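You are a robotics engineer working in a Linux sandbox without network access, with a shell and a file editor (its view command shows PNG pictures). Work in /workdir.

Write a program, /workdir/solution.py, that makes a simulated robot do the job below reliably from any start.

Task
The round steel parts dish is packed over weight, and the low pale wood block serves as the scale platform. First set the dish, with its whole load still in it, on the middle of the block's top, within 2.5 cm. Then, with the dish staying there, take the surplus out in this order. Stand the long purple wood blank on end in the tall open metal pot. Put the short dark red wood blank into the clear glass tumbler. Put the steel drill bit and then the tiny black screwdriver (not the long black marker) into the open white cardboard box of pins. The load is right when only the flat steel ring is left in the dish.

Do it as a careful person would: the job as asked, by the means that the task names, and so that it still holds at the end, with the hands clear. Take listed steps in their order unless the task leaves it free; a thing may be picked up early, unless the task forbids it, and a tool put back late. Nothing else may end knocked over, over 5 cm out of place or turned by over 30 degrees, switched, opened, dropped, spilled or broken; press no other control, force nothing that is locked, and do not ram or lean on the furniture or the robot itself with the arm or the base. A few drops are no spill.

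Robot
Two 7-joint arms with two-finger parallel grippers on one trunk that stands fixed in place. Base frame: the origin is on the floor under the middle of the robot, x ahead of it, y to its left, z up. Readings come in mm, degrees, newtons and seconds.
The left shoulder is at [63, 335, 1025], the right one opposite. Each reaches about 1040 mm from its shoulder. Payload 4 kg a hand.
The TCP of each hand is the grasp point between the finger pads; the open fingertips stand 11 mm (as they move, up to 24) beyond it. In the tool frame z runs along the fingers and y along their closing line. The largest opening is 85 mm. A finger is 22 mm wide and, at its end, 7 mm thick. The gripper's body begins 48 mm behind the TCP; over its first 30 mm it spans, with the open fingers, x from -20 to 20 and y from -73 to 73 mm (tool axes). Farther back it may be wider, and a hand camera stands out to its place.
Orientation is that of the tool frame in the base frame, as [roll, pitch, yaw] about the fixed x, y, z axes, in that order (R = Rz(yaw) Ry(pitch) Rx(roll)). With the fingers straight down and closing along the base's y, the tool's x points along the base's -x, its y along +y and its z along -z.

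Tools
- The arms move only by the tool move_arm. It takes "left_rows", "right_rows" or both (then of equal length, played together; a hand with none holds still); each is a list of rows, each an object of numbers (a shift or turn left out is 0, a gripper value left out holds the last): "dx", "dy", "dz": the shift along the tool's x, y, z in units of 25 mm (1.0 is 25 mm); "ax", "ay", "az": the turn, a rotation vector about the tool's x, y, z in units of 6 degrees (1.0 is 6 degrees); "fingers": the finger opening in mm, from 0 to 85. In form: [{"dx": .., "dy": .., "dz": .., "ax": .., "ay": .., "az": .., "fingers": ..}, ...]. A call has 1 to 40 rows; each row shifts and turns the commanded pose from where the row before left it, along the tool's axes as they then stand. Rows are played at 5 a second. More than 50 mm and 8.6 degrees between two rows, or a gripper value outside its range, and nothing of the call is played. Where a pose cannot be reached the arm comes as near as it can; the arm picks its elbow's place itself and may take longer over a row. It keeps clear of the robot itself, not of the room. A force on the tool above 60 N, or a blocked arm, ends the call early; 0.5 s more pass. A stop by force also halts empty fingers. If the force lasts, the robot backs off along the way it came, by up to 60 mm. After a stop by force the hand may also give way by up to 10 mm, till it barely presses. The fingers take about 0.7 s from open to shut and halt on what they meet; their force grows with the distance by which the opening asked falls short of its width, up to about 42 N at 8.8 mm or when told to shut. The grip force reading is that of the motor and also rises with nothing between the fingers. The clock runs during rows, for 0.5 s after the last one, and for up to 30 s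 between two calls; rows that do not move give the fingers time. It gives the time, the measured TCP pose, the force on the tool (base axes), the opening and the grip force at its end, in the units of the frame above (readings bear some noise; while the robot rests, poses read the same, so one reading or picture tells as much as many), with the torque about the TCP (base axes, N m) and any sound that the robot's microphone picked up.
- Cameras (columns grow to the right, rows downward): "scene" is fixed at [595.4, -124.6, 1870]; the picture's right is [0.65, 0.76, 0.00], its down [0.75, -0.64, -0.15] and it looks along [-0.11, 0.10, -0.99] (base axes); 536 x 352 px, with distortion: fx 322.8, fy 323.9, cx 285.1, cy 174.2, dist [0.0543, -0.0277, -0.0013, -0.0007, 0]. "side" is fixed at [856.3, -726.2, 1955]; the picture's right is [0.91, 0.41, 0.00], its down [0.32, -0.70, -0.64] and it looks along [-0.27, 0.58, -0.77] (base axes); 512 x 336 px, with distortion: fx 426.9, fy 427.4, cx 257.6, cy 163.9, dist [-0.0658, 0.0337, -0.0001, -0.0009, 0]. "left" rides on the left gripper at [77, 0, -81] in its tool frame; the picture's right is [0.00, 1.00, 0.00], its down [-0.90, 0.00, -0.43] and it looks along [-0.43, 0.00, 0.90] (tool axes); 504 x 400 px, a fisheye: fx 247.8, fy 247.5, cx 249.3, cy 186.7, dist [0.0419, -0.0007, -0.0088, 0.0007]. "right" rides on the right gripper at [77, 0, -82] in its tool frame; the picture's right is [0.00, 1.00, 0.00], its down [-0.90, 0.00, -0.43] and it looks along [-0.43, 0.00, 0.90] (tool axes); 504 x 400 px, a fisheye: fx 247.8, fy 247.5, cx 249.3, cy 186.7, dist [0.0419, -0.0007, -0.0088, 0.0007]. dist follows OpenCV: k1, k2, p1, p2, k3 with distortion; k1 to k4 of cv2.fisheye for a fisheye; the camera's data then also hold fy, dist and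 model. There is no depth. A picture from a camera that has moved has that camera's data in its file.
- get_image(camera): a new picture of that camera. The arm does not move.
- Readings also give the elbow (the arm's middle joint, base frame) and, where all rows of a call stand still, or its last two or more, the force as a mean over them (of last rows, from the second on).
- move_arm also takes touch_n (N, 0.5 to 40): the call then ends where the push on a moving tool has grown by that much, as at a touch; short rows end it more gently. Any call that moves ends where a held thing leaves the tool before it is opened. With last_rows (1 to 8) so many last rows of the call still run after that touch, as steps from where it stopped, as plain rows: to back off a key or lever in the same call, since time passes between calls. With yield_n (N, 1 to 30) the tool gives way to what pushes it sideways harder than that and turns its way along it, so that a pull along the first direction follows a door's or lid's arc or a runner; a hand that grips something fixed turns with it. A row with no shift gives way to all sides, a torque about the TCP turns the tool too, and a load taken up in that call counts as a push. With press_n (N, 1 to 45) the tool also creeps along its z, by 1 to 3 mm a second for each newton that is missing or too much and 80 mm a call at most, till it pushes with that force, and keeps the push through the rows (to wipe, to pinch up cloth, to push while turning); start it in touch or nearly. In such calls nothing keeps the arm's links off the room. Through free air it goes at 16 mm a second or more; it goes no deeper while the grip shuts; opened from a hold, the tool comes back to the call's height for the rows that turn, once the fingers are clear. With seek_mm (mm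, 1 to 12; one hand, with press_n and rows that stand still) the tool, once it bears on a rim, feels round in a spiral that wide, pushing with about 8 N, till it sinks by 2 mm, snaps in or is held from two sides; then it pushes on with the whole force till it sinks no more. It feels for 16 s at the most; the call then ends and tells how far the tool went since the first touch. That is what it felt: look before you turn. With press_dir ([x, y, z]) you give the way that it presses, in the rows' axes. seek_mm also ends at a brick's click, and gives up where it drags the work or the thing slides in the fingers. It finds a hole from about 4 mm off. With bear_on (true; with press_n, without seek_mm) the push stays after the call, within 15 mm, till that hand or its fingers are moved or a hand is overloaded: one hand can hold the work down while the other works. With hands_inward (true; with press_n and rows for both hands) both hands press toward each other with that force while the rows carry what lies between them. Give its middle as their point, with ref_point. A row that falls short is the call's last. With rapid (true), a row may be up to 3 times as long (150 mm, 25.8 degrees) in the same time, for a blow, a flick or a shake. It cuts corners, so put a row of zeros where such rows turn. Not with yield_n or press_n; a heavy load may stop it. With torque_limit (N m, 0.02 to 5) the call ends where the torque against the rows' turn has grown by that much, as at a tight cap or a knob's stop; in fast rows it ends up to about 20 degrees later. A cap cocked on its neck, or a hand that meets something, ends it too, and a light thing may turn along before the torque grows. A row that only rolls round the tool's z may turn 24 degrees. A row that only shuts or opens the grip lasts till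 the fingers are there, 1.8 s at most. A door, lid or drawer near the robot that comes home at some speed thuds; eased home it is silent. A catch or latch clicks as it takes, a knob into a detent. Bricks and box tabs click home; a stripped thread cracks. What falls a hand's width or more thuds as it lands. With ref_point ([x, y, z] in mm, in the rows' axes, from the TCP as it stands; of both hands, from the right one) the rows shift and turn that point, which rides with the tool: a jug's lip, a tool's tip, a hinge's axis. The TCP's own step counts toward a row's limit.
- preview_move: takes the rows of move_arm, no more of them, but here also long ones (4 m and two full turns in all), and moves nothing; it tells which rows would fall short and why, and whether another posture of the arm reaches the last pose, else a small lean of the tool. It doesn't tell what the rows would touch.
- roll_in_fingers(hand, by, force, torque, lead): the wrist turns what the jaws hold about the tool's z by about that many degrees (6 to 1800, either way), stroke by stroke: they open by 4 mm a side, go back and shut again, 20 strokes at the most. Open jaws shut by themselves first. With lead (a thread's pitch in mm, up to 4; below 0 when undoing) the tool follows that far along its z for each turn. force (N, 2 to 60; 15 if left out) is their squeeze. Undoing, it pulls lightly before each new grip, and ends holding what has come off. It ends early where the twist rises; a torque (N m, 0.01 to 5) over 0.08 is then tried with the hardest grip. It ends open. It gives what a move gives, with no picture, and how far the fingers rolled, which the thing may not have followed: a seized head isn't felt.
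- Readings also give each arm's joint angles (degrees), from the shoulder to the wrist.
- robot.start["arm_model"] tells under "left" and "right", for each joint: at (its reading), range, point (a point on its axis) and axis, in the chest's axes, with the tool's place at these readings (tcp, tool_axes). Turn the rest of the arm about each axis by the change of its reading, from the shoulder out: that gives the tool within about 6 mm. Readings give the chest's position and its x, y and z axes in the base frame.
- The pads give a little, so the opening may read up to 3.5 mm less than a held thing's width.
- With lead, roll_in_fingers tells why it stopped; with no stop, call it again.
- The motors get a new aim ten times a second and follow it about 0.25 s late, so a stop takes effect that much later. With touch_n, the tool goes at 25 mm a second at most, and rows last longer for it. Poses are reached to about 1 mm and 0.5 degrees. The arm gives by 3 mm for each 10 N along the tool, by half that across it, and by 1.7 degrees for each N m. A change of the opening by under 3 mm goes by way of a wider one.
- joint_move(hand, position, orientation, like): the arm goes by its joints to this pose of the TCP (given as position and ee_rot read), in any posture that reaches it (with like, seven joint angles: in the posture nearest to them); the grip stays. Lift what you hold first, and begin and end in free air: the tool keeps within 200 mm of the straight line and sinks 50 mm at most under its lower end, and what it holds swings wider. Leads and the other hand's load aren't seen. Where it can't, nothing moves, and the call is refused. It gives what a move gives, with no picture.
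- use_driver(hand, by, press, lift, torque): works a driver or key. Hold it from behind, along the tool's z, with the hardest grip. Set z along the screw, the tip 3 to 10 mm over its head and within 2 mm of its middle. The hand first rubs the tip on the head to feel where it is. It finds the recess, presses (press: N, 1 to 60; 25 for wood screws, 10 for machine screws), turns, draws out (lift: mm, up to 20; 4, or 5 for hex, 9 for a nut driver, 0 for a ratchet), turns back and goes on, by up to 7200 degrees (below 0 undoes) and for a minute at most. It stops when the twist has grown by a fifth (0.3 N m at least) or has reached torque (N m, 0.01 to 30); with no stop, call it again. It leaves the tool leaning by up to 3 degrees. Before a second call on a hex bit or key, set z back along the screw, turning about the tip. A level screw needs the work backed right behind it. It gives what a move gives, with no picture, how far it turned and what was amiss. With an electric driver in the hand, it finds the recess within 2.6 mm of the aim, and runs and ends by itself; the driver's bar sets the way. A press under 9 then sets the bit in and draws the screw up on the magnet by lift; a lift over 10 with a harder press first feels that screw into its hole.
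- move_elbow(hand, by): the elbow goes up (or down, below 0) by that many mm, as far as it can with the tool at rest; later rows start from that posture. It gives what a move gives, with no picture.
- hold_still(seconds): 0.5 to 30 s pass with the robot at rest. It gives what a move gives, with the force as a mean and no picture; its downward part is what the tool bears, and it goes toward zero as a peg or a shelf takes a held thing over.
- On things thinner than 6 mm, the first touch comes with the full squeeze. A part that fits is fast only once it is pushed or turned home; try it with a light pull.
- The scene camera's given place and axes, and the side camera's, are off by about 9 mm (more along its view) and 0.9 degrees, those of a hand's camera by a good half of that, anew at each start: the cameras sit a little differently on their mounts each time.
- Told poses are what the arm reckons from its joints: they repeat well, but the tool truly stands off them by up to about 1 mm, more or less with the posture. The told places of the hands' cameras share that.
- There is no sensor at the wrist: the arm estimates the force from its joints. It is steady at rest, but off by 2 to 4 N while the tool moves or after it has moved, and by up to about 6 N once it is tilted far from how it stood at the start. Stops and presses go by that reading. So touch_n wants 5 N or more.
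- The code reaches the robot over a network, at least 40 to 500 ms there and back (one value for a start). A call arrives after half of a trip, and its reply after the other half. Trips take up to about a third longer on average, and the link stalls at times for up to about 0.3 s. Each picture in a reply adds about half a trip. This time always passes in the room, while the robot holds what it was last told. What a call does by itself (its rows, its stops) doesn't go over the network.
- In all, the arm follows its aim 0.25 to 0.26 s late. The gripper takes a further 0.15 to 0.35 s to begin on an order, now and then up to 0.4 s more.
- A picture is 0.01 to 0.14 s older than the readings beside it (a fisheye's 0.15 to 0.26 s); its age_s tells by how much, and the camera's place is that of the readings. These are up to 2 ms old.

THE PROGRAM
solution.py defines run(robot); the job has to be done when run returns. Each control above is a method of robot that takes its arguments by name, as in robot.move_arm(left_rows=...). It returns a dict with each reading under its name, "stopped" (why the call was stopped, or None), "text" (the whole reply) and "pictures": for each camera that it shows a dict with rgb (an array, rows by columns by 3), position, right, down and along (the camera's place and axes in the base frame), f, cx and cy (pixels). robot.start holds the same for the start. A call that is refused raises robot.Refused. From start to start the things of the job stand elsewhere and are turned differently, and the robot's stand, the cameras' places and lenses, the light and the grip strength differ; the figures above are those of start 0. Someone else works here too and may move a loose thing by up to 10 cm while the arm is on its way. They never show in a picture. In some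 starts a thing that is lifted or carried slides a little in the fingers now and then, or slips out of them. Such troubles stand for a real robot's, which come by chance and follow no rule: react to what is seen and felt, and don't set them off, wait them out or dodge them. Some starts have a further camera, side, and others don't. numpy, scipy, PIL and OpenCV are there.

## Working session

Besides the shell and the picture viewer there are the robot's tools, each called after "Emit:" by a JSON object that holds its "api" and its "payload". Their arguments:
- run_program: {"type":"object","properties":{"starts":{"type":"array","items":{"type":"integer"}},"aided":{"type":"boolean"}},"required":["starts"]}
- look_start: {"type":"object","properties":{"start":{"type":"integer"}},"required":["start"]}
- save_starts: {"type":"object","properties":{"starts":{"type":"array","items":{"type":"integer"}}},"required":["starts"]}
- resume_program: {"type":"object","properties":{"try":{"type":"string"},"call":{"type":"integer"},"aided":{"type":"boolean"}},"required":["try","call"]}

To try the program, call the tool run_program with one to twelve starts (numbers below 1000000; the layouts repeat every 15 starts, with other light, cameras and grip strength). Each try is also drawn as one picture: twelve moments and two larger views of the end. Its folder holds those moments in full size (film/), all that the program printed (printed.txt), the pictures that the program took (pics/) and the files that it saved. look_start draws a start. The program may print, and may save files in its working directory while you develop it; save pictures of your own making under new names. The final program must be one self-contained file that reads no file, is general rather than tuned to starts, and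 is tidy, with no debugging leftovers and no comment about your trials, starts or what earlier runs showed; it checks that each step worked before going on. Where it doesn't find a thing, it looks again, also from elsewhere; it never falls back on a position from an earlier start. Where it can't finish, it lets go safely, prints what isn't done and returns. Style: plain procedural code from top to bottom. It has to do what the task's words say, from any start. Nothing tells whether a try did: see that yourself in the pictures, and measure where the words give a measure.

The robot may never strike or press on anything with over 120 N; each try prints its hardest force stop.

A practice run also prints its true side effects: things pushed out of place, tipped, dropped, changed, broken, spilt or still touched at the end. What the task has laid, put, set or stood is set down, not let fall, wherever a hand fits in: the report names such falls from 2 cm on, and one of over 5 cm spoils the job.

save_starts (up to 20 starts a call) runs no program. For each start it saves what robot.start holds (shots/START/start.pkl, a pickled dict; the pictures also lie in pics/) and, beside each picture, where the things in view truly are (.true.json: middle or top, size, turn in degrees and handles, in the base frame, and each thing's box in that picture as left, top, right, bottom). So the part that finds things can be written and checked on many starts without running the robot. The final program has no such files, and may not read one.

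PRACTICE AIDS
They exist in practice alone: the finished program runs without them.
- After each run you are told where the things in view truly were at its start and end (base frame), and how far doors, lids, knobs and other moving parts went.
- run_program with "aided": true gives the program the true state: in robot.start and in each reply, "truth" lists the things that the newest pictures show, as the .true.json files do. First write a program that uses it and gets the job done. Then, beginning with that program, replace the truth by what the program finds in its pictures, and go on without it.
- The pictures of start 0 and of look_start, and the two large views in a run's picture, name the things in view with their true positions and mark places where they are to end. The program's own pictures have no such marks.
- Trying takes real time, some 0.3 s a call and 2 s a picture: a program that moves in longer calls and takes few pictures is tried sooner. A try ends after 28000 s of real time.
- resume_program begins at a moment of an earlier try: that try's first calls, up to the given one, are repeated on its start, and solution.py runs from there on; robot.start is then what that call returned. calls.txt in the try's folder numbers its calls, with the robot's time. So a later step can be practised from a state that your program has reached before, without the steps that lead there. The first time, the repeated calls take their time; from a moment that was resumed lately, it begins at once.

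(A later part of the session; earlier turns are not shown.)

```bash
cd /workdir && wc -l src/*.py && cat src/a_head.py src/b_geom.py src/c_move.py
```

```text
   56 src/a_head.py
  106 src/b_geom.py
  125 src/c_move.py
  107 src/d_shape.py
  102 src/e_view.py
  164 src/f_find.py
  128 src/g_plan.py
  147 src/h_see.py
  193 src/i_job.py
 1128 total
"""Sets the loaded parts dish on the wood block, then sorts its surplus into pot, tumbler and pin box.

Lengths are in mm and angles in degrees, in the robot's base frame. A pose is a 4 x 4 matrix, and most
helpers take whole stacks of poses. A thing's pose is that of its middle, with x along its length.
The dict `cell` holds the robot, its readings and what has been seen.
"""
import cv2
import numpy as np
from scipy.spatial.transform import Rotation

HANDS = ("right", "left")
UP = np.array([0.0, 0.0, 1.0])
BENCH = 900.0
BENCH_AREA = (400, -600), (1020, 500)

UPRIGHTS = ("dish", "block", "pot", "tumbler", "box")
BLANKS = ("purple", "red")
RODS = ("bit", "screwdriver")
ROUND = ("dish", "pot", "tumbler", "ring")

# Half sizes; for vessels also the depth of the hollow and how the wall flares.
HALF = {"dish": (75, 75, 21), "block": (38, 38, 22.5), "pot": (36, 36, 50), "tumbler": (40, 40, 46),
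        "box": (53, 34, 26), "purple": (63.5, 10.4, 10.8), "red": (28, 11.1, 11.2),
        "bit": (45.5, 5, 7.5), "screwdriver": (44, 4.5, 4.5), "ring": (19, 19, 1)}
DEPTH = {"dish": 28, "pot": 96, "tumbler": 80, "box": 48}
FLARE = {"dish": 0.4, "tumbler": 0.06}

# Where a top edge shows in pictures, as half sizes.
RIM = {"dish": (75.3, 75.3, 19.5), "block": (38.2, 38.2, 22), "pot": (35.6, 35.6, 48.3), "tumbler": (39, 39, 45.5),
       "box": (49.5, 31.5, 28), "ring": (18.5, 18.5, 1)}
# One side of a rod's outline, as straight pieces: start, end and number of points.
PROFILE = {"bit": [((-22, 4.7), (44, 4.7), 12), ((-45, 1), (-45, 8), 3), ((-44, 10), (-33, 10), 5),
                   ((-31, 9), (-31, 6), 2), ((45.5, 3), (45.5, 1), 2)],
           "screwdriver": [((-41, 4.4), (0, 4.2), 12), ((-44, 0.5), (-44, 2.5), 2), ((6, 1.5), (42, 1.5), 10)]}
# Tone against the bench (log brightness, red/green, green/blue) and its spread.
TONE = {"dish": ((-0.3, -0.13, -0.37), (2.0, 0.3, 0.15)), "block": ((0.23, -0.03, -0.15), (0.35, 0.15, 0.08)),
        "pot": ((-0.85, -0.18, -0.33), (0.45, 0.2, 0.15)), "tumbler": ((0.0, -0.01, -0.03), (0.45, 0.15, 0.1)),
        "box": ((-0.65, -0.17, -0.35), (0.55, 0.2, 0.15)), "ring": ((0.0, -0.25, -0.5), (2.0, 0.2, 0.15)),
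        "bit": ((0.1, -0.18, -0.4), (1.2, 0.25, 0.2)), "screwdriver": ((-1.2, -0.2, -0.42), (0.7, 0.25, 0.2))}
# The tone of grey, and the direction in which each blank's tone lies from it.
GREY = (0.0, -0.13, -0.33)
HUE = {"purple": -43, "red": 13}

JOBS = {"dish": "block", "purple": "pot", "red": "tumbler", "bit": "box", "screwdriver": "box"}
LOAD = ("purple", "red", "bit", "screwdriver", "ring")
# Grips to choose from: places along the part, leans of the tool, openings, and the fingertips' height over its underside.
GRIPS = {"purple": ((-48, -40, -30), (30, 40, 50), (38, 30), 3.0), "red": ((-19, -14, -8), (30, 40, 50, 60), (36, 30), 2.0),
         "bit": ((-8, 0, 8), (-40, -28, -15, 0, 15, 28, 40), (24, 18), 3.3),
         "screwdriver": ((-14, -22), (-40, -28, -15, 0, 15, 28, 40), (22, 17), 1.7)}
# The finger opening while a thing is held, and the one that lets it go.
HELD = {"dish": (0.8, 9), "purple": (17, 26), "red": (17, 26), "bit": (5.5, 13), "screwdriver": (5, 11)}
RELEASE = {"dish": 24, "purple": 34, "red": 28, "bit": 17, "screwdriver": 17}
# The fit from which a thing counts as found in a search, and as still there when the hand is over it.
FOUND = {"dish": 0.17, "block": 0.15, "pot": 0.2, "tumbler": 0.15, "box": 0.19, "purple": 0.4, "red": 0.4,
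         "bit": 0.14, "screwdriver": 0.12, "ring": 0.1}
STILL_THERE = {"dish": 0.26, "purple": 0.3, "red": 0.35, "bit": 0.15, "screwdriver": 0.22}


# ---------------------------------------------------------------- geometry

def unit(v):
    return v / (np.linalg.norm(v, axis=-1, keepdims=True) + 1e-9)


def dot(a, b):
    return np.sum(a * b, axis=-1)


def vec(x=0.0, y=0.0, z=0.0):
    return np.stack(np.broadcast_arrays(x, y, z), -1).astype(float)


def grid(*values):
    """Every combination of the values, one flat array for each."""
    return [g.ravel() for g in np.meshgrid(*values, indexing="ij")]


def shift(v):
    pose = np.tile(np.eye(4), np.shape(v)[:-1] + (1, 1))
    pose[..., :3, 3] = v
    return pose


def spin(rotation_vector):
    v = np.asarray(rotation_vector, float)
    pose = shift(v * 0)
    pose[..., :3, :3] = Rotation.from_rotvec(v.reshape(-1, 3), degrees=True).as_matrix().reshape(v.shape + (3,))
    return pose


def standing(p):
    """Upright poses from x, y, z and yaw."""
    return shift(p[..., :3]) @ spin(vec(z=p[..., 3]))


def place_of(pose):
    return pose[..., :3, 3]


def heading(v):
    return np.degrees(np.arctan2(v[..., 1], v[..., 0]))


def apply(pose, points):
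    return points @ np.swapaxes(pose[..., :3, :3], -1, -2) + pose[..., None, :3, 3]


def turn_between(a, b):
    return Rotation.from_matrix(a[:3, :3].T @ b[:3, :3]).as_rotvec(degrees=True)


def pointing(azimuth, tilt, roll=0.0):
    """Tool leaning by tilt from straight down towards azimuth; at roll 0 its camera is on the upper side."""
    return spin(vec(z=azimuth)) @ spin(vec(y=-np.asarray(tilt))) @ spin(vec(x=180)) @ spin(vec(z=roll))


def line(a, b, step, turn=8.0):
    """Evenly spaced poses after a, up to b."""
    rotation, way = turn_between(a, b), place_of(b) - place_of(a)
    count = max(1, int(np.ceil(max(np.linalg.norm(way) / step, np.linalg.norm(rotation) / turn))))
    part = np.arange(1, count + 1)[:, None] / count
    return shift(way * part) @ a @ spin(rotation * part)


# ---------------------------------------------------------------- reach

def angle_about(a, b, axis):
    return np.degrees(np.arctan2(dot(np.cross(a, b), axis), dot(a, b)))


def posture(cell, hand, poses):
    """Easiest elbow-up joint angles for each pose, and their strain (infinite when out of reach)."""
    model = cell["arms"][hand]
    points = np.array(model["point"] + [model["tcp"]]) + cell["now"]["chest position"]
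    upper, fore, tool = np.linalg.norm(np.diff(points[1::2], axis=0), axis=1)
    side = 1.0 if hand == "left" else -1.0
    along, across = poses[..., None, :3, 2], poses[..., None, :3, 1]
    reach = place_of(poses)[..., None, :] - tool * along - points[1]
    span = np.linalg.norm(reach, axis=-1, keepdims=True)
    swivel = np.tile([-40.0, -20.0, 0.0, 20.0, 40.0], 2)
    branch = np.repeat([1.0, -1.0], 5)
    level = unit(np.cross(UP, reach))
    hinge = level * np.cos(np.radians(swivel))[:, None] + np.cross(unit(reach), level) * np.sin(np.radians(swivel))[:, None]
    cosine = np.clip((upper ** 2 + span ** 2 - fore ** 2) / (2 * upper * span), -1, 1)
    arm = unit(reach) * cosine + np.cross(unit(reach), hinge) * np.sqrt(1 - cosine ** 2)
    forearm = unit(reach - upper * arm)
    wrist = unit(np.cross(forearm, along)) * branch[:, None]
    ahead = np.where(dot(arm, reach * [1, 1, 0]) < 0, -1.0, 1.0)[..., None]
    shoulder = unit(np.cross(UP, arm)) * ahead
    joints = np.stack([side * angle_about(vec(y=1), shoulder, -UP), angle_about(UP, arm, shoulder),
                       side * angle_about(shoulder, hinge, arm), angle_about(arm, forearm, hinge),
                       side * angle_about(hinge, wrist, forearm), angle_about(forearm, along, wrist),
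                       side * angle_about(-wrist, across, along)], -1)
    limits = np.array(model["range"])
    spare = np.minimum(joints - limits[:, 0], limits[:, 1] - joints) - [0, 0, 0, 10, 0, 0, 0] * (joints < 60)
    spare = spare[..., 3:] / [1.0, 2.0, 0.7, 2.0]
    strain = np.sum(np.clip(1 - spare / 35, 0, None) ** 2, -1) * 4 + (swivel / 45) ** 2 + (joints[..., 4] / 130) ** 2
    strain += np.clip(1 - np.abs(joints[..., 5]) / 20, 0, None) + (branch < 0) * 0.5
    elbow_out = side * (points[1][1] + upper * arm[..., 1])
    strain[(spare.min(-1) < 6) | (elbow_out > 560)] = np.inf
    best = strain.argmin(-1)[..., None]
    return np.take_along_axis(joints, best[..., None], -2)[..., 0, :], np.take_along_axis(strain, best, -1)[..., 0]


# ---------------------------------------------------------------- moving

def act(cell, control, **arguments):
    """Calls one of the robot's controls and keeps its readings; a refusal counts as a stop."""
    try:
        reply = getattr(cell["robot"], control)(**arguments)
    except cell["robot"].Refused as refusal:
        return {"stopped": f"refused: {refusal}"}
    cell["now"].update(reply)
    return reply


def tool(cell, hand):
    pose = shift(np.array(cell["now"][hand + "_position"], float))
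    pose[:3, :3] = Rotation.from_euler("xyz", cell["now"][hand + "_ee_rot"], degrees=True).as_matrix()
    return pose


def opening(cell, hand):
    return cell["now"][hand + "_gripper_width"]


def rows_for(start, poses):
    rows = []
    for pose in poses:
        values = np.r_[(place_of(pose) - place_of(start)) @ start[:3, :3] / 25, turn_between(start, pose) / 6]
        rows.append(dict(zip(("dx", "dy", "dz", "ax", "ay", "az"), values.tolist())))
        start = pose
    return rows


def follow(cell, hand, poses, fingers=None, touch=None):
    """Moves through the poses; gives the reason if the move was cut short."""
    options = {} if touch is None else {"touch_n": touch}
    for first in range(0, len(poses), 40):
        rows = rows_for(poses[first - 1] if first else tool(cell, hand), poses[first:first + 40])
        if fingers is not None:
            rows[0]["fingers"] = float(fingers)
        stopped = act(cell, "move_arm", **{hand + "_rows": rows}, **options)["stopped"]
        if stopped:
            return stopped
    return None


def set_fingers(cell, hand, width):
    act(cell, "move_arm", **{hand + "_rows": [{"fingers": float(width)}, {}]})


def reachable(cell, hand, poses):
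    picked = poses[::-1][::len(poses) // 40 + 1][::-1]
    reply = act(cell, "preview_move", **{hand + "_rows": rows_for(tool(cell, hand), picked)})
    return "text" in reply and "fall short" not in reply["text"]


def raised(pose, by):
    return shift(UP * max(by, 0)) @ pose


def sweep(a, b, axis, twist, step):
    """Poses from a to b that swing the tool's axis the short way, and twist about it by about the given angle."""
    first, last = a[:3, :3] @ axis, b[:3, :3] @ axis
    swing = unit(np.cross(first, last)) * np.degrees(np.arccos(np.clip(first @ last, -1, 1)))
    roll = turn_between(spin(swing) @ a, b) @ axis
    roll += 360 * round((twist - roll) / 360)
    way = place_of(b) - place_of(a)
    count = int(np.hypot(np.linalg.norm(way) / step, np.hypot(np.linalg.norm(swing), roll) / min(8, step / 4))) + 1
    part = np.convolve(np.ones(count), np.ones(3)).cumsum()[:, None] / (3 * count)
    return shift(place_of(a) + way * part) @ spin(swing * part) @ shift(-place_of(a)) @ a @ spin(axis * roll * part)


def route(cell, hand, goal, twist):
    """A path to the goal that rises just enough to pass over everything."""
    start, balls = tool(cell, hand), tool_balls(cell, hand)
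    axis, step = (cell["hold"][:3, 2], 18) if cell["held"] == "dish" else (UP, 28 if cell["held"] else 45)
    for level in min(start[2, 3], goal[2, 3]) + np.arange(0, 200, 15):
        a, b = raised(start, level - start[2, 3]), raised(goal, level - goal[2, 3])
        across = sweep(a, b, axis, twist, step)
        if clearance(obstacles(cell), across, balls).min() > 18 and lowest(across, balls).min() > BENCH + 55:
            break
    return np.concatenate([line(start, a, step), across, line(b, goal, step), [goal]])


def swing(cell, hand, goal):
    """Goes by the joints to high above the goal, into the easiest posture."""
    balls, start = tool_balls(cell, hand), tool(cell, hand)
    follow(cell, hand, line(start, raised(start, BENCH + 200 - lowest(start, balls)), 30))
    high = raised(goal, BENCH + 200 - lowest(goal, balls))
    act(cell, "joint_move", hand=hand, position=place_of(high).tolist(), like=posture(cell, hand, high)[0].tolist(),
        orientation=Rotation.from_matrix(high[:3, :3]).as_euler("xyz", degrees=True).tolist())


def travel(cell, hand, goal, then=(), fingers=None):
    """Brings the tool to the goal, in a posture from which it can go on through the further poses."""
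    other = HANDS[1 - HANDS.index(hand)]
    if cell["busy"] == other:
        park(cell, other)
    cell["busy"] = hand
    level = cell["held"] == "dish"
    for attempt in range(2):
        wrist = (posture(cell, hand, goal)[0][6] - cell["now"][hand + "_joint angles"][6]) * (1 if hand == "left" else -1)
        for twist in (0,) if level else (wrist, 0):
            path = route(cell, hand, goal, twist)
            if reachable(cell, hand, np.array([*path, *then])):
                return not follow(cell, hand, path, fingers)
        if attempt or level:
            return False
        swing(cell, hand, goal)


def park(cell, hand):
    side = 1 if hand == "left" else -1
    cell["busy"] = None
    travel(cell, hand, shift(vec(440, side * 500, 1200)) @ pointing(side * 10, 10), fingers=85)
    cell["busy"] = None


def unwind_wrists(cell):
    """Rolls both tools half round, so that their cameras are on the far side."""
    rows = {}
    for hand in HANDS:
        sign = 1.0 if hand == "left" else -1.0
        rows[hand + "_rows"] = [{"az": -sign * cell["now"][hand + "_joint angles"][6] / 48, "fingers": 85.0}] * 8
    act(cell, "move_arm", **rows)
```

```bash
cd /workdir && cat src/d_shape.py src/e_view.py src/f_find.py
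```

```text
# ---------------------------------------------------------------- shapes and clearance

def fingertip(width):
    """How far the fingertips stand beyond the TCP at this opening."""
    return 11 + 0.94 * (np.sqrt(57.15 ** 2 - (width / 2 - 4.9) ** 2) - 43)


def hand_balls(width):
    """The gripper as balls (x, y, z, radius) in the tool frame."""
    pad, tip = width / 2, fingertip(width)
    bend = np.arcsin(37.6 / 57.15) - np.arcsin((pad - 4.9) / 57.15) - 0.12
    knuckle = (30.6 + 31.7 * np.cos(bend), -83.4 + 31.7 * np.sin(bend))
    links = [((pad + 3.5, tip - 3.5), (pad + 3.5, tip - 35), 7, (-7.5, 0, 7.5), 3.5),
             ((pad + 8, tip - 12), (pad + 8, tip - 36), 4, (-4, 4), 4.5),
             ((pad + 9, tip - 45), (12.7, -77), 4, (-12, 12), 7.0),
             ((pad + 16, tip - 47), (pad + 25, tip - 51), 2, (-7, 7), 7.0),
             ((pad + 25, tip - 51), knuckle, 6, (-7, 7), 7.5),
             ((0, -60), (28, -60), 3, (-9, 9), 12.0),
             ((20, -74), (20, -92), 2, (0,), 24.0)]
    balls = [(x, side * y, z, radius) for a, b, count, xs, radius in links
             for y, z in np.linspace(a, b, count) for x in xs for side in (1, -1)]
    body = [(0, 0, -112, 38), (0, 0, -145, 45), (0, 0, -190, 48), (0, 0, -240, 48), (80, 0, -101, 25),
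            (50, 0, -115, 22), (-42, 0, -100, 22), (58, 24, -154, 26), (58, -24, -154, 26)]
    return np.array(balls + body)


def thing_balls(name):
    """A thing that gets carried, as balls in its own frame."""
    if name == "dish":
        around = spin(vec(z=np.arange(0, 360, 9)))[:, :3, 0]
        rings = [np.c_[around * radius + UP * z, np.full(40, size)] for radius, z, size in ((70, 15, 6), (54, 0, 12))]
        return np.r_[rings[0], rings[1], [(0, 0, 0, 21)], rings[1][::4] * (0.6, 0.6, 1, 1.75)]
    length, radius = HALF[name][0], HALF[name][1]
    if name in BLANKS:
        x, y, z = grid(np.linspace(5 - length, length - 5, int(length / 4)), (-6, 6), (-5.5, 5.5))
        return np.c_[x, y, z, x * 0 + 6]
    x = np.linspace(radius - length, length - radius, 15)
    return np.r_[np.c_[vec(x), x * 0 + radius], [(-36, 0, 0, 9.5)] if name == "bit" else np.zeros((0, 4))]


def ridden(pose, balls):
    return np.c_[apply(pose, balls[:, :3]), balls[:, 3]]


def tool_balls(cell, hand):
    """The gripper as it stands, with what it holds."""
    balls = hand_balls(opening(cell, hand))
    return np.r_[balls, ridden(cell["hold"], thing_balls(cell["held"]))] if cell["held"] else balls


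def lowest(poses, balls):
    return (apply(poses, balls[:, :3])[..., 2] - balls[:, 3]).min(-1)


def floor_of(name, pose):
    """Height of the face on which a thing bears others."""
    return pose[2, 3] + HALF[name][2] - DEPTH.get(name, 0)


def distance_to(name, pose, points):
    """Distance of points from a solid thing, or from a vessel's wall."""
    local = (points - place_of(pose)) @ pose[:3, :3]
    half = np.array(HALF[name])
    above = local[..., 2] - half[2]
    if name in ROUND:
        aside = np.hypot(local[..., 0], local[..., 1]) - half[0]
    else:
        a, b = np.abs(local[..., 0]) - half[0], np.abs(local[..., 1]) - half[1]
        aside = np.where((a > 0) & (b > 0), np.hypot(a, b), np.maximum(a, b))
    aside = aside - FLARE.get(name, 0) * np.minimum(above, 0)
    over = np.abs(local[..., 2]) - half[2]
    if name in DEPTH:
        return np.hypot(aside + 1, np.maximum(over, 0)) - 1
    return np.where((aside > 0) & (over > 0), np.hypot(aside, over), np.maximum(aside, over))


def clearance(things, poses, balls):
    """For each pose, the smallest gap between the balls riding on it and the things or the bench."""
    points = apply(poses, balls[:, :3])
    gaps = points[..., 2] - BENCH
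    for name, pose in things.items():
        gaps = np.minimum(gaps, distance_to(name, pose, points))
    return (gaps - balls[:, 3]).min(-1)


def without(things, *names):
    return {name: pose for name, pose in things.items() if name not in names}


def apart(a, b):
    """The level distance between two poses."""
    return np.linalg.norm(a[:2, 3] - b[:2, 3])


def is_in(things, name, vessel):
    return bool(apart(things[name], things[vessel]) < HALF[vessel][1] - 5)


def contents(things, vessel):
    return [name for name in LOAD if name in things and is_in(things, name, vessel)]


def obstacles(cell):
    """All things but what is being carried."""
    return without(cell["things"], cell["held"], *contents(cell["things"], "dish") * (cell["held"] == "dish"))


# ---------------------------------------------------------------- pictures

def pixels(view, points):
    local = ((points - place_of(view["pose"])) @ view["pose"][:3, :3]).astype(np.float32)
    off_axis = np.hypot(local[..., 0], local[..., 1]) + 1e-6
    angle = np.minimum(np.arctan2(off_axis, local[..., 2]), 1.4)
    k = view["dist"]
    if view["model"] == "fisheye":
        radius = angle * np.polyval([k[3], k[2], k[1], k[0], 1], angle ** 2)
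    else:
        radius = np.tan(angle) * np.polyval([k[1], k[0], 1], np.tan(np.minimum(angle, 0.8)) ** 2)
    scale = (radius / off_axis)[..., None] * [view["f"], view["fy"]]
    return (local[..., :2] * scale + [view["cx"], view["cy"]]).astype(np.float32)


def sample(view, points, layer="tone"):
    """The picture's values where these points appear; NaN where they are hidden or outside it."""
    where = pixels(view, points).reshape(-1, points.shape[-2], 2)
    values = cv2.remap(view[layer], where, None, cv2.INTER_LINEAR, borderValue=(np.nan,) * 4)
    return values.reshape(points.shape[:-1] + view[layer].shape[2:])


def average(values, axis=None, prior=0.0):
    """Mean of the values that are not NaN; prior counts as that many zeros."""
    return np.nansum(values, axis) / (np.sum(~np.isnan(values), axis) + prior + 1e-9)


def covered(view, pose, balls):
    """Picture mask of the balls riding on the pose."""
    mask = np.zeros(view["rgb"].shape[:2], np.uint8)
    points = apply(pose, balls[:, :3])
    sight = (points - place_of(view["pose"])) @ view["pose"][:3, :3]
    for (u, v), local, radius in zip(pixels(view, points), sight, balls[:, 3]):
        if local[2] > 1.2 * radius:
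            cv2.circle(mask, (int(u), int(v)), int(view["f"] * (radius + 3) / np.linalg.norm(local)), 1, -1)
    return mask > 0


def make_view(cell, camera, picture):
    """A picture with its corrected pose and its tone: log brightness, red/green and green/blue against the bench."""
    pose = shift(np.array(picture["position"], float))
    pose[:3, :3] = np.transpose([picture["right"], picture["down"], picture["along"]])
    view = dict(picture, picture=picture, pose=pose @ cell["mounts"].get(camera, np.eye(4)))
    smooth = cv2.GaussianBlur(picture["rgb"].astype(np.float32), (0, 0), 0.6)
    view["grey"] = smooth.mean(-1)
    view["tone"] = np.log(smooth + 10) @ np.float32([[1 / 3, 1, 0], [1 / 3, -1, 1], [1 / 3, 0, -1]])
    if camera in HANDS:
        rows, columns = np.indices(view["grey"].shape)
        view["tone"][np.hypot(columns - view["cx"], rows - view["cy"]) > 1.1 * view["f"]] = np.nan
    for pose, width in picture["hands"]:
        view["tone"][covered(view, pose, hand_balls(width))] = np.nan
    bench = sample(view, vec(*grid(np.arange(450, 1000, 12), np.arange(-600, 600, 12)), BENCH))
    bench = bench[bench[:, 1] + bench[:, 2] > 0.35]
    view["tone"] -= np.median(bench, 0) if len(bench) else 0
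    return view


def look(cell, camera):
    picture = act(cell, "get_image", camera=camera)["pictures"][camera]
    return make_view(cell, camera, dict(picture, hands=[(tool(cell, hand), opening(cell, hand)) for hand in HANDS]))


def blot(views, things):
    """The pictures with these things blotted out."""
    views = [dict(view, tone=view["tone"].copy()) for view in views]
    for view in views:
        for name, pose in things.items():
            view["tone"][covered(view, pose, thing_balls(name))] = np.nan
    return views


def best_fit(score, start, spread, rounds=10, count=200):
    """The parameters near start with the highest score, by ever narrower sampling."""
    random = np.random.default_rng(0)
    best, spread = np.array(start, float), np.array(spread, float)
    for _ in range(rounds):
        trials = best + spread * random.standard_normal((count, len(best)))
        trials[0] = best
        elite = trials[np.argsort(-score(trials))[:count // 12]]
        best, spread = elite.mean(0), 0.7 * elite.std(0) + 0.3 * spread
    return best, score(best[None])[0]


def mount_error(view, tool_pose):
    """How a hand camera sits off its told place, from the dark-to-light edges of the open finger pads."""
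    edges = np.array([[(-10, 42.5, -24), (-10, 42.5, 8)], [(-9, 42.5, 9.3), (7, 42.5, 9.3)],
                      [(11, 42, 7.2), (11, 47, 7.2)], [(11, 43.7, 6), (11, 43.7, -26)],
                      [(11, 48.8, -26), (11, 48.8, -3)], [(11, 44.5, -27.2), (11, 48, -27.2)],
                      [(11, 52.4, -6), (11, 52.4, -26)]])
    ends = apply(np.linalg.inv(view["pose"]) @ tool_pose, np.concatenate([edges, edges[:, ::-1] * [1, -1, 1]]))
    outline = np.linspace(ends[:, 0], ends[:, 1], 6).reshape(-1, 3)
    across = np.tile(unit(np.cross(ends[:, 1], ends[:, 0])), (6, 1))

    def contrast(p, gap):
        to_base = view["pose"] @ np.linalg.inv(standing(p))
        light, dark = (sample(view, apply(to_base, outline + way * gap * across), "grey") for way in (1, -1))
        return average(np.tanh((light - dark) / (light + dark + 10) * 2), -1) - 0.002 * p[:, 3] ** 2

    rough, _ = best_fit(lambda p: contrast(p, 1.6), [0, 0, 0, 0], [4.5, 4.5, 4.5, 0.2], 6, 2000)
    return standing(best_fit(lambda p: contrast(p, 0.5), rough, [1, 1, 1.5, 0.3], 12, 300)[0])


# ---------------------------------------------------------------- finding things by their outline

def outline(name):
    """48 points round a thing as seen from above, their outward directions, and points inside it."""
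    if name in RODS:
        half = np.concatenate([np.linspace((*a, 0), (*b, 0), count) for a, b, count in PROFILE[name]])
        outward = np.array([unit(vec(a[1] - b[1], b[0] - a[0])) for a, b, count in PROFILE[name] for _ in range(count)])
        inside = np.concatenate([half[:12] * (1, part, 1) for part in (-0.6, 0, 0.6)])
        return np.r_[half, half * (1, -1, 1)], np.r_[outward, outward * (1, -1, 1)], inside
    if name in ROUND:
        outward, along = spin(vec(z=np.arange(48) * 7.5))[:, :3, 0], 0
    else:
        outward = spin(vec(z=np.arange(48) // 12 * 90))[:, :3, 0]
        along = np.cross(UP, outward) * np.tile(np.linspace(-0.9, 0.9, 12), 4)[:, None]
    edge = (outward + along + UP) * RIM[name]
    return edge, outward, np.concatenate([edge[::3] * (part, part, 1) for part in (0.3, 0.55, 0.8)])


def change(a, b):
    return np.tanh(np.sqrt((a - b) ** 2 @ np.float32([1, 12, 12])) / 0.3)


def likeness(tones, name):
    """How near the tones are to the thing's own, from 0 to 1."""
    return 1 / (1 + np.sum(((tones - TONE[name][0]) / TONE[name][1]) ** 2, -1))


def edge_fit(views, name, poses, blur=1.0):
    """How well the pictures show an edge all along the thing's outline, from 0 to about 1."""
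    edge, outward, _ = outline(name)
    marks = []
    for view in views:
        gap = blur * 1.5 * np.linalg.norm(place_of(poses[0]) - place_of(view["pose"])) / view["f"]
        on, outer, inner, onward = (sample(view, apply(poses, edge + gap * way))
                                    for way in (0, outward, -outward, np.cross(UP, outward)))
        mark = (change(on, outer) + change(on, inner)) / 2 - 0.5 * change(on, onward)
        if name in RODS:
            mark -= 0.4 * change(outer, sample(view, apply(poses, edge + 2.5 * gap * outward))) - 0.1
        marks.append(mark)
    sides = average(np.reshape(marks, (len(views), -1, 4, 12)), (0, 3), 3)
    return 0.7 * sides.mean(-1) + 0.3 * sides.min(-1)


def outline_fit(views, name, poses, blur=1.0):
    """The fit of the edge, weighed by the tones that show inside it and, for the white box, just outside it."""
    edge, outward, inside = outline(name)
    weight = average(likeness(np.array([sample(view, apply(poses, inside)) for view in views]), name), (0, 2), 3)
    if name == "box":
        walls = np.array([sample(view, apply(poses, edge + 5 * outward)) for view in views])
        weight *= average(np.clip(2 * walls[..., 0] + 1.4, 0, 1), (0, 2))
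    return weight * edge_fit(views, name, poses, blur)


def edge_peaks(views, name, z, low, high, count):
    """Likely x, y, z, yaw of a thing within a rectangle, from the pictures laid flat at its outline's height."""
    edge, outward, _ = outline(name)
    step, pad = 2.0 if name in UPRIGHTS else 1.2, 44
    xs, ys = (np.arange(a - pad * step, b + (pad + 1) * step, step) for a, b in zip(low, high))
    angles = np.radians(np.arange(12) * 30, dtype=np.float32)[:, None, None]
    marks, seen = np.float32(0), np.float32(0.5)
    for view in views:
        flat = sample(view, vec(xs[:, None], ys, z + edge[0, 2])) * np.float32([1, 3.5, 3.5])
        gx, gy = np.gradient(flat, axis=(0, 1))
        xx, yy, xy = (cv2.GaussianBlur(dot(a, b), (5, 5), 0.8) for a, b in ((gx, gx), (gy, gy), (gx, gy)))
        lead = (xx - yy) * np.cos(angles) + 2 * xy * np.sin(angles)
        marks = marks + np.nan_to_num(np.maximum(lead, 0) / np.sqrt((xx + yy + 0.01) * (xx + yy + 1e-4)))
        seen = seen + ~np.isnan(xx)
    marks /= seen
    best, best_yaw = -1.0, 0
    for yaw in range(0, 1 if name in ROUND else 360 if name in RODS else 180, 5):
        turn = spin(vec(z=yaw))
        offsets = pad + np.rint(apply(turn, edge)[:, :2] / step).astype(int)
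        bins = np.rint(heading(apply(turn, outward)) / 15).astype(int) % 12
        parts = [marks[k, i:i - 2 * pad, j:j - 2 * pad] for (i, j), k in zip(offsets, bins)]
        sides = np.array([sum(parts[first:first + 12]) for first in range(0, 48, 12)])
        score = sides.mean(0) + sides.min(0)
        best, best_yaw = np.maximum(score, best), np.where(score > best, yaw, best_yaw)
    peaks = []
    for _ in range(count):
        i, j = np.unravel_index(best.argmax(), best.shape)
        peaks.append([xs[pad + i], ys[pad + j], z, best_yaw[i, j]])
        best[max(i - 6, 0):i + 7, max(j - 6, 0):j + 7] = -1
    return peaks


def find_outline(views, name, z, low, high):
    """Pose and fit of a level thing whose middle is at height z, within a rectangle."""
    spread = np.array([3, 3, 0, 3 * (name not in ROUND)])

    def best_of(starts):
        fits = [best_fit(lambda p: outline_fit(views, name, standing(p), 1.6), start, spread, 4, 60) for start in starts]
        return max(fits, key=lambda fit: fit[1])[0]

    start = best_of(edge_peaks(views, name, z, low, high, 8 if name in UPRIGHTS else 14))
    if name in RODS:
        slide, flip = grid((-24, -12, 0, 12, 24), (0, 180))
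        start = best_of(np.c_[apply(standing(start), vec(slide)), start[3] + flip])
    best = best_fit(lambda p: edge_fit(views, name, standing(p)), start, spread / 2, 8, 100)[0]
    return standing(best), outline_fit(views, name, standing(best[None]))[0]


# ---------------------------------------------------------------- finding the blanks by hue and edges

def colour(tones, name):
    """Above zero on the blank's hue, even where glare has paled it, and below zero elsewhere."""
    local = (tones - np.float32(GREY)) @ np.float32(spin(vec(HUE[name]))[:3, :3])
    return np.tanh((local[..., 1] - 1.5 * np.abs(local[..., 2]) - 0.12) / 0.06)


def blank_edges(name):
    """Points on a blank's twelve edges, the edges' directions, and the two faces that meet there."""
    parts = []
    for axis, count in enumerate((int(HALF[name][0] / 5), 4, 4)):
        along, a, b = grid(np.linspace(-1, 1, 2 * count + 1)[1::2], (-1, 1), (-1, 1))
        parts.append(np.roll([vec(along, a, b), vec(1, 0 * a), vec(0, a, b)], axis, -1))
    points, ways, faces = np.concatenate(parts, 1)
    return points * HALF[name], ways, faces


def blank_fit(views, name, poses, blur=1.0):
    """How well the pictures show the blank's visible edges with its colour inside them, up to about 1."""
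    points, ways, faces = blank_edges(name)
    total = 0.0
    for view in views:
        sight = apply(np.linalg.inv(poses), place_of(view["pose"])[None]) - points
        shown, across = (sight * faces > 0).sum(-1), np.cross(ways, unit(sight))
        gap = blur * 1.5 * np.linalg.norm(sight, axis=-1) / view["f"] * np.sign(dot(across, faces))
        on, outer, inner = (sample(view, apply(poses, points + way * gap[..., None] * unit(across))) for way in (0, 1, -1))
        mark = (change(on, outer) + change(on, inner)) / 2 - 0.15
        mark += 0.15 * (colour(inner, name) + np.where(shown == 2, 1, -1) * colour(outer, name))
        total += np.nansum(mark * np.linalg.norm(across, axis=-1) * np.array([0, 1, 0.5])[shown], -1)
    return 2 * total / (len(points) * len(views))


def colour_patch(views, name, z, low, high):
    """The x, y of the largest patch of the blank's colour, in the pictures laid flat at height z."""
    xs, ys = (np.arange(a, b, 2.0) for a, b in zip(low, high))
    flat = np.nan_to_num([colour(sample(view, vec(xs[:, None], ys, z)), name) for view in views])
    mask = cv2.morphologyEx(np.uint8(flat.sum(0) + flat.max(0) > 0.3), cv2.MORPH_OPEN, np.ones((4, 4)))
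    _, labels, stats, _ = cv2.connectedComponentsWithStats(mask)
    rows, columns = np.nonzero(labels == (1 + stats[1:, cv2.CC_STAT_AREA].argmax() if len(stats) > 1 else -1))
    return np.c_[xs[rows], ys[columns]]


def find_blank(views, name, floor, low, high):
    """Pose and fit of a blank that lies on or leans over a floor, within a rectangle."""
    patch = colour_patch(views, name, floor + 25, np.subtract(low, 30), np.add(high, 30))
    if not len(patch):
        return np.eye(4), 0.0
    yaw = heading(np.linalg.eigh(np.cov(patch.T))[1][:, 1])

    def pose(p):
        return standing(p) @ spin(vec(y=p[..., 4]))

    def score(p, blur):
        underside = p[:, 2] - HALF[name][2] - HALF[name][0] * np.abs(np.sin(np.radians(p[:, 4])))
        return blank_fit(views, name, pose(p), blur) - 0.03 * np.maximum(floor - underside, 0)

    rough = [best_fit(lambda p: score(p, 2.5), [*patch.mean(0), floor + 17, yaw + turn, 0], [wide, wide, 6, wide, 4], 6, 250)
             for turn, wide in ((0, 4), (0, 12), (90, 12))]
    best, fit = best_fit(lambda p: score(p, 1), max(rough, key=lambda fit: fit[1])[0], [1.5, 1.5, 3, 1, 3], 10, 150)
    return pose(best), fit
```

```bash
cd /workdir && cat src/g_plan.py src/h_see.py
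```

```text
# ---------------------------------------------------------------- planning grips, set-downs and viewpoints

def tightness(gap, wanted):
    """A cost that grows as a gap falls short of the wanted one."""
    return np.where(gap < -1, np.inf, 6 * np.clip(1 - gap / wanted, 0, None) ** 2)


def grips_on(things, name):
    """Tool poses that grip the thing, the opening to come with, and what each costs."""
    if name == "dish":
        bearing, roll = grid(np.arange(0, 360, 15), (90, -90))
        grips = things[name] @ spin(vec(z=bearing)) @ shift(vec(63.5, 0, -4)) @ pointing(180, 20, roll) @ shift(vec(z=-24.5))
        balls, parts = hand_balls(22), {part: things[part] for part in LOAD if part in things}
        cost = tightness(clearance(parts, grips, balls), 8) + tightness(clearance(without(things, name, *LOAD), grips, balls), 25)
        return grips, np.full(len(grips), 22), cost
    alongs, leans, widths, over_underside = GRIPS[name]
    along, lean, roll, end = grid(alongs, leans, (0, 180), (0, 180) if name in BLANKS else (0,))
    grips = things[name] @ spin(vec(z=end)) @ shift(vec(along)) @ pointing(0, lean, roll) @ shift(vec(z=-16))
    corners = np.c_[vec((-11, 11), 0, fingertip(10)), (0, 0)]
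    depth = over_underside - HALF[name][2] - lowest(np.linalg.inv(things[name]) @ grips, corners)
    back = np.maximum(depth, 0) / np.cos(np.radians(lean))
    grips = grips @ shift(vec(z=-back))
    parts = {part: things[part] for part in BLANKS + RODS if part in things and part != name}
    fixed = without(things, *LOAD)
    costs = np.array([tightness(clearance(parts, grips, hand_balls(width)) + 2, 7) + 12 / (width - 2 * HALF[name][1])
                      + tightness(clearance(fixed, grips, hand_balls(width)), 7) for width in widths])
    cost = costs.min(0) + (back / 7) ** 2 * (name in BLANKS) + (lean / 18) ** 2 * (name in RODS)
    return grips, np.take(widths, costs.argmin(0)), cost


def spots_for(things, name, yaw):
    """Poses in which the thing may be let go, and what each costs."""
    goal = JOBS[name]
    if name == "dish":
        choices = yaw, 0, 0, 0, 0
    elif name == "purple":
        choices = np.arange(0, 360, 15), (-90, 90), 0, 0, 0
    elif name == "red":
        choices = np.arange(0, 360, 30), (-90, -75, -60, -45, 45, 60, 75, 90), (-15, -10, -5, 0, 5, 10, 15), 0, (0, 4, 8, 13, 20)
    else:
        gaps = (0, 5, 10, 16) if name == "bit" else (10, 16)
        choices = heading(things[goal][:3, 0]) + np.array([0, 180]), (-24, -12, 0, 12, 24), 0, (-30, -15, 0, 15, 30), gaps
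    bearing, pitch, along, roll, gap = grid(*choices)
    spots = shift(place_of(things[goal])) @ spin(vec(z=bearing)) @ shift(vec(along, roll * 0.45)) @ spin(vec(y=pitch))
    spots[:, 2, 3] = floor_of(goal, things[goal]) + np.abs(spots[:, 2, :3]) @ HALF[name] + gap
    cost = gap / 3 + (np.abs(pitch) + np.abs(roll)) / 12 * (name in RODS)
    if name == "red":
        cost += tightness(clearance({goal: things[goal]}, spots, thing_balls(name)), 6)
    return spots @ spin(vec(roll)), cost


def best_release(cell, things, hand, name, hold, yaw=None, near=None):
    """The tool pose for letting go of a thing held like this, and its cost."""
    spots, cost = spots_for(things, name, yaw)
    poses = spots @ np.linalg.inv(hold)
    keep = (poses[:, 2, 2] < -0.4) & (poses[:, 2, 3] > spots[:, 2, 3]) & np.isfinite(cost)
    if not keep.any():
        return None, np.inf
    poses, cost, balls = poses[keep], cost[keep], hand_balls(RELEASE[name])
    cost += np.maximum(posture(cell, hand, poses)[1], posture(cell, hand, raised(poses, 110))[1])
    others = without(things, name, JOBS[name], *LOAD)
    cost += tightness(clearance(others, poses, balls), 20)
    cost += tightness(clearance({JOBS[name]: things[JOBS[name]]}, poses, balls), 6)
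    if near is not None:
        cost += 3 * np.linalg.norm(poses[:, :3, :3] - near[:3, :3], axis=(1, 2))
    return poses[cost.argmin()], cost.min()


def best_transfer(cell, things, name, yaw=None):
    """The cheapest way to bring a thing to its place: hand, grip, opening and the pose for letting go."""
    grips, widths, grip_cost = grips_on(things, name)
    for failed in cell["failed grips"]:
        grip_cost = grip_cost + 3 * (np.linalg.norm((grips - failed) * (1, 1, 1, 0.02), axis=(1, 2)) < 0.4)
    best = {"cost": np.inf}
    for hand in HANDS:
        joints, strain = posture(cell, hand, grips)
        costs = grip_cost + np.maximum(strain, posture(cell, hand, raised(grips, 65))[1]) + 0.7 * (hand != cell["busy"])
        for index in np.argsort(costs):
            if costs[index] >= best["cost"]:
                break
            release, cost = best_release(cell, things, hand, name, np.linalg.inv(grips[index]) @ things[name], yaw)
            if name == "dish" and cost < np.inf:
                way = posture(cell, hand, raised(line(grips[index], release, 40), 100))
                cost += way[1].max() if np.abs(np.diff([joints[index], *way[0]], axis=0)).max() < 60 else np.inf
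            if costs[index] + cost < best["cost"]:
                best = dict(cost=costs[index] + cost, hand=hand, grip=grips[index], width=widths[index], release=release, yaw=yaw)
    return best


def best_dish_transfer(cell):
    """As best_transfer, with the dish turned so that its parts can be taken out well afterwards."""
    things, best = cell["things"], {"cost": np.inf}
    for turn in (0, 25, -25, 55, -55, 90, -90, 130, -130, 170):
        if abs(turn) / 15 + 14 > best["cost"]:
            break
        yaw = heading(things["dish"][:3, 0]) + turn
        plan = best_transfer(cell, things, "dish", yaw)
        carry = spots_for(things, "dish", yaw)[0][0] @ np.linalg.inv(things["dish"])
        later = dict(things, **{name: carry @ things[name] for name in ["dish"] + contents(things, "dish")})
        plan["cost"] += abs(turn) / 15
        for name in BLANKS + RODS:
            if name in later and plan["cost"] < best["cost"]:
                plan["cost"] += min(best_transfer(cell, later, name)["cost"], 40 if name in BLANKS else 20)
                del later[name]
        best = min(best, plan, key=lambda option: option["cost"])
    return best


def viewpoints(cell, hand, name, turns):
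    """Tool poses with one of these turns from which the hand's camera sees the thing well, its bearings from there, and their costs."""
    camera = shift(vec(77, 0, -81.5)) @ spin(vec(y=-25.5))
    balls = tool_balls(cell, hand) if cell["held"] else hand_balls(85)
    x, y, z, index = grid(np.arange(-200, 201, 40), np.arange(-200, 201, 40), (150, 200), np.arange(len(turns)))
    target = apply(cell["things"][name], outline(name if name in UPRIGHTS else "ring")[0][::4])
    poses = shift(target.mean(0) + vec(x, y, z) - (turns[index] @ camera)[:, :3, 3]) @ turns[index]
    sight = unit(apply(np.linalg.inv(poses @ camera), target))
    local = apply(np.linalg.inv(camera), balls[:, :3])
    reach = np.sqrt(np.clip(1 - (balls[:, 3] + 4) ** 2 / dot(local, local), 0, 1))
    front = local[:, 2] > 30
    hidden = (np.float32(sight) @ np.float32(unit(local[front])).T > reach[front]).any(-1)
    hidden |= (np.abs(sight[..., 0]) > 0.6) | (sight[..., 2] < 0.62)
    cost = 14 * hidden.mean(-1) + (np.hypot(x, y) / z / 0.55) ** 2 + z / 80 + 4 * (1 - sight[..., 2].mean(-1))
    keep = np.argsort(cost)[:700]
    poses, cost = poses[keep], cost[keep]
    gap = np.minimum(clearance(obstacles(cell), poses, balls), lowest(poses, balls) - BENCH - 35)
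    return poses, unit(vec(x, y, z))[keep], cost + posture(cell, hand, poses)[1] + tightness(gap - 22, 25)


# ---------------------------------------------------------------- keeping track of the things

def search(views, name, floor, low, high):
    if name in BLANKS:
        return find_blank(views, name, floor, low, high)
    return find_outline(views, name, floor + HALF[name][2], low, high)


def locate(cell, views, name, low, high, floor=BENCH):
    """Looks for a thing on a floor within a rectangle, and notes its pose if it is there."""
    pose, fit = search(views, name, floor, low, high) if views else (None, 0)
    if fit > FOUND[name]:
        cell["things"][name] = pose
    return fit > FOUND[name]


def relocate(cell, views, name, area=None):
    """Finds an upright thing again, near where it last stood unless an area is given; what lies in it moves along."""
    things = cell["things"]
    old, inside = things[name], contents(things, name)
    floors = {BENCH, floor_of("block", things["block"])} if name == "dish" else {BENCH}
    for floor in sorted(floors, key=lambda z: abs(z + HALF[name][2] - old[2, 3])):
        if locate(cell, views, name, *(area or (old[:2, 3] - 120, old[:2, 3] + 120)), floor):
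            for part in inside:
                things[part] = shift(place_of(things[name]) - place_of(old)) @ things[part]
            return True
    return False


def has_moved(cell, views, name):
    """Whether the pictures show the thing away from its noted place; only then is the note changed."""
    before = dict(cell["things"])
    if relocate(cell, views, name) and apart(before[name], cell["things"][name]) > 12:
        return True
    cell["things"].update(before)
    return False


def read_dish(cell, views, names):
    """Looks for these parts in the dish, and gives the names of those that are there."""
    dish, found = cell["things"]["dish"], []
    low, high, floor = dish[:2, 3] - 45, dish[:2, 3] + 45, floor_of("dish", dish)
    for group in ("purple",), ("red",), RODS, ("ring",):
        group = [name for name in group if name in names]
        if len(group) > 1:
            bit, screwdriver = (search(views, name, floor, low, high)[1] for name in group)
            group = group[::-1] if screwdriver > 1.2 * bit else group
        for name in group:
            if locate(cell, views, name, low, high, floor):
                found.append(name)
                views = blot(views, {name: cell["things"][name]})
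    return found


def refit(views, name, pose, axes, spread):
    """Improves a pose by small shifts and turns along the given axes."""
    fit = blank_fit if name in BLANKS else edge_fit
    spread = np.array(spread, float)

    def moved(p):
        return axes @ shift(p[..., :3]) @ spin(p[..., 3:]) @ np.linalg.inv(axes) @ pose

    def score(p, blur):
        return fit(views, name, moved(p), blur) - 0.004 * np.sum((p / (spread + 0.01)) ** 2, -1)

    rough, _ = best_fit(lambda p: score(p, 2.5), np.zeros(6), 1.5 * spread, 5, 300)
    best, best_score = best_fit(lambda p: score(p, 1), rough, spread / 2, 8, 150)
    return moved(best), best_score


def survey(cell):
    """Looks over the whole bench with both hands, each time from other places; the first time also sights their cameras in."""
    views, aside = [], (0, 110, -70)[cell["surveys"] % 3]
    cell["surveys"] += 1
    for hand, side in (("left", 1), ("right", -1)):
        pair = []
        for x, y, lean in ((480, 220, 25), (690, 140, 37)):
            travel(cell, hand, shift(vec(x, side * (y + aside), 1220)) @ pointing(-side * (lean - 25), lean), fingers=85)
            act(cell, "hold_still", seconds=0.5)
            pair.append(look(cell, hand))
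        if hand not in cell["mounts"]:
            both = dict(pair[1], grey=(pair[0]["grey"] + pair[1]["grey"]) / 2)
            cell["mounts"][hand] = mount_error(both, tool(cell, hand))
            pair = [make_view(cell, hand, view["picture"]) for view in pair]
        views += pair
    return views


def inspect(cell, name, count=1, turn=None):
    """Close pictures of a thing from different sides, shunning sides that were used lately."""
    options = {}
    for hand in [cell["busy"]] if cell["held"] else HANDS:
        outward = heading(place_of(cell["things"][name]) - vec(63, 335 if hand == "left" else -335))
        turns = pointing(*grid(outward + np.array([-35, 0, 35]), (10, 22, 35, 50))) if turn is None else turn[None]
        options[hand] = viewpoints(cell, hand, name, shift(-place_of(turns)) @ turns)
    hand = min(options, key=lambda hand: options[hand][2].min() + 3 * (hand != cell["busy"]))
    (poses, bearings, costs), views = options[hand], []
    for seen, bearing in cell["sides used"]:
        costs = costs + 2.5 * (seen == name) * (bearings @ bearing > 0.97)
    for _ in range(count + 2):
        pick = np.argmin(costs + np.linalg.norm((poses - tool(cell, hand)) * (1, 1, 1, 0.004), axis=(1, 2)))
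        if len(views) == count or costs[pick] == np.inf:
            break
        if travel(cell, hand, poses[pick], fingers=None if cell["held"] else 85):
            act(cell, "hold_still", seconds=0.5)
            views.append(look(cell, hand))
            cell["sides used"].append((name, bearings[pick]))
        elif cell["held"] and not holding(cell):
            break
        costs = costs + 10 * (bearings @ bearings[pick] > 0.9)
    return views


def look_for(cell, name, count=1):
    """Close pictures in which an upright thing has been found again; the whole bench is searched if it has gone."""
    for attempt in range(3):
        if attempt == 2:
            relocate(cell, survey(cell), name, BENCH_AREA)
        views = inspect(cell, name, count)
        if relocate(cell, views, name):
            return views
    return []


def find_on_bench(cell, name):
    """Looks for a part on the bench, around where it was last."""
    for reach in (130, 20):
        spot = cell["things"][name][:2, 3]
        if not locate(cell, inspect(cell, name, 2), name, spot - reach, spot + reach):
            return False
    return True


def find(cell, name):
    """Notes where the dish or a part now lies, and what lies beside it; tells whether it was found."""
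    things = cell["things"]
    strayed = name in cell["lost"] and not is_in(things, name, "dish")
    if strayed and find_on_bench(cell, name):
        return True
    views = look_for(cell, "dish", 2)
    if views and name in ["dish"] + read_dish(cell, views, [part for part in JOBS if part not in cell["done"]]):
        return True
    if name in BLANKS:
        return locate(cell, survey(cell), name, *BENCH_AREA) and find_on_bench(cell, name)
    return name in cell["lost"] and name in RODS and not strayed and find_on_bench(cell, name)
```

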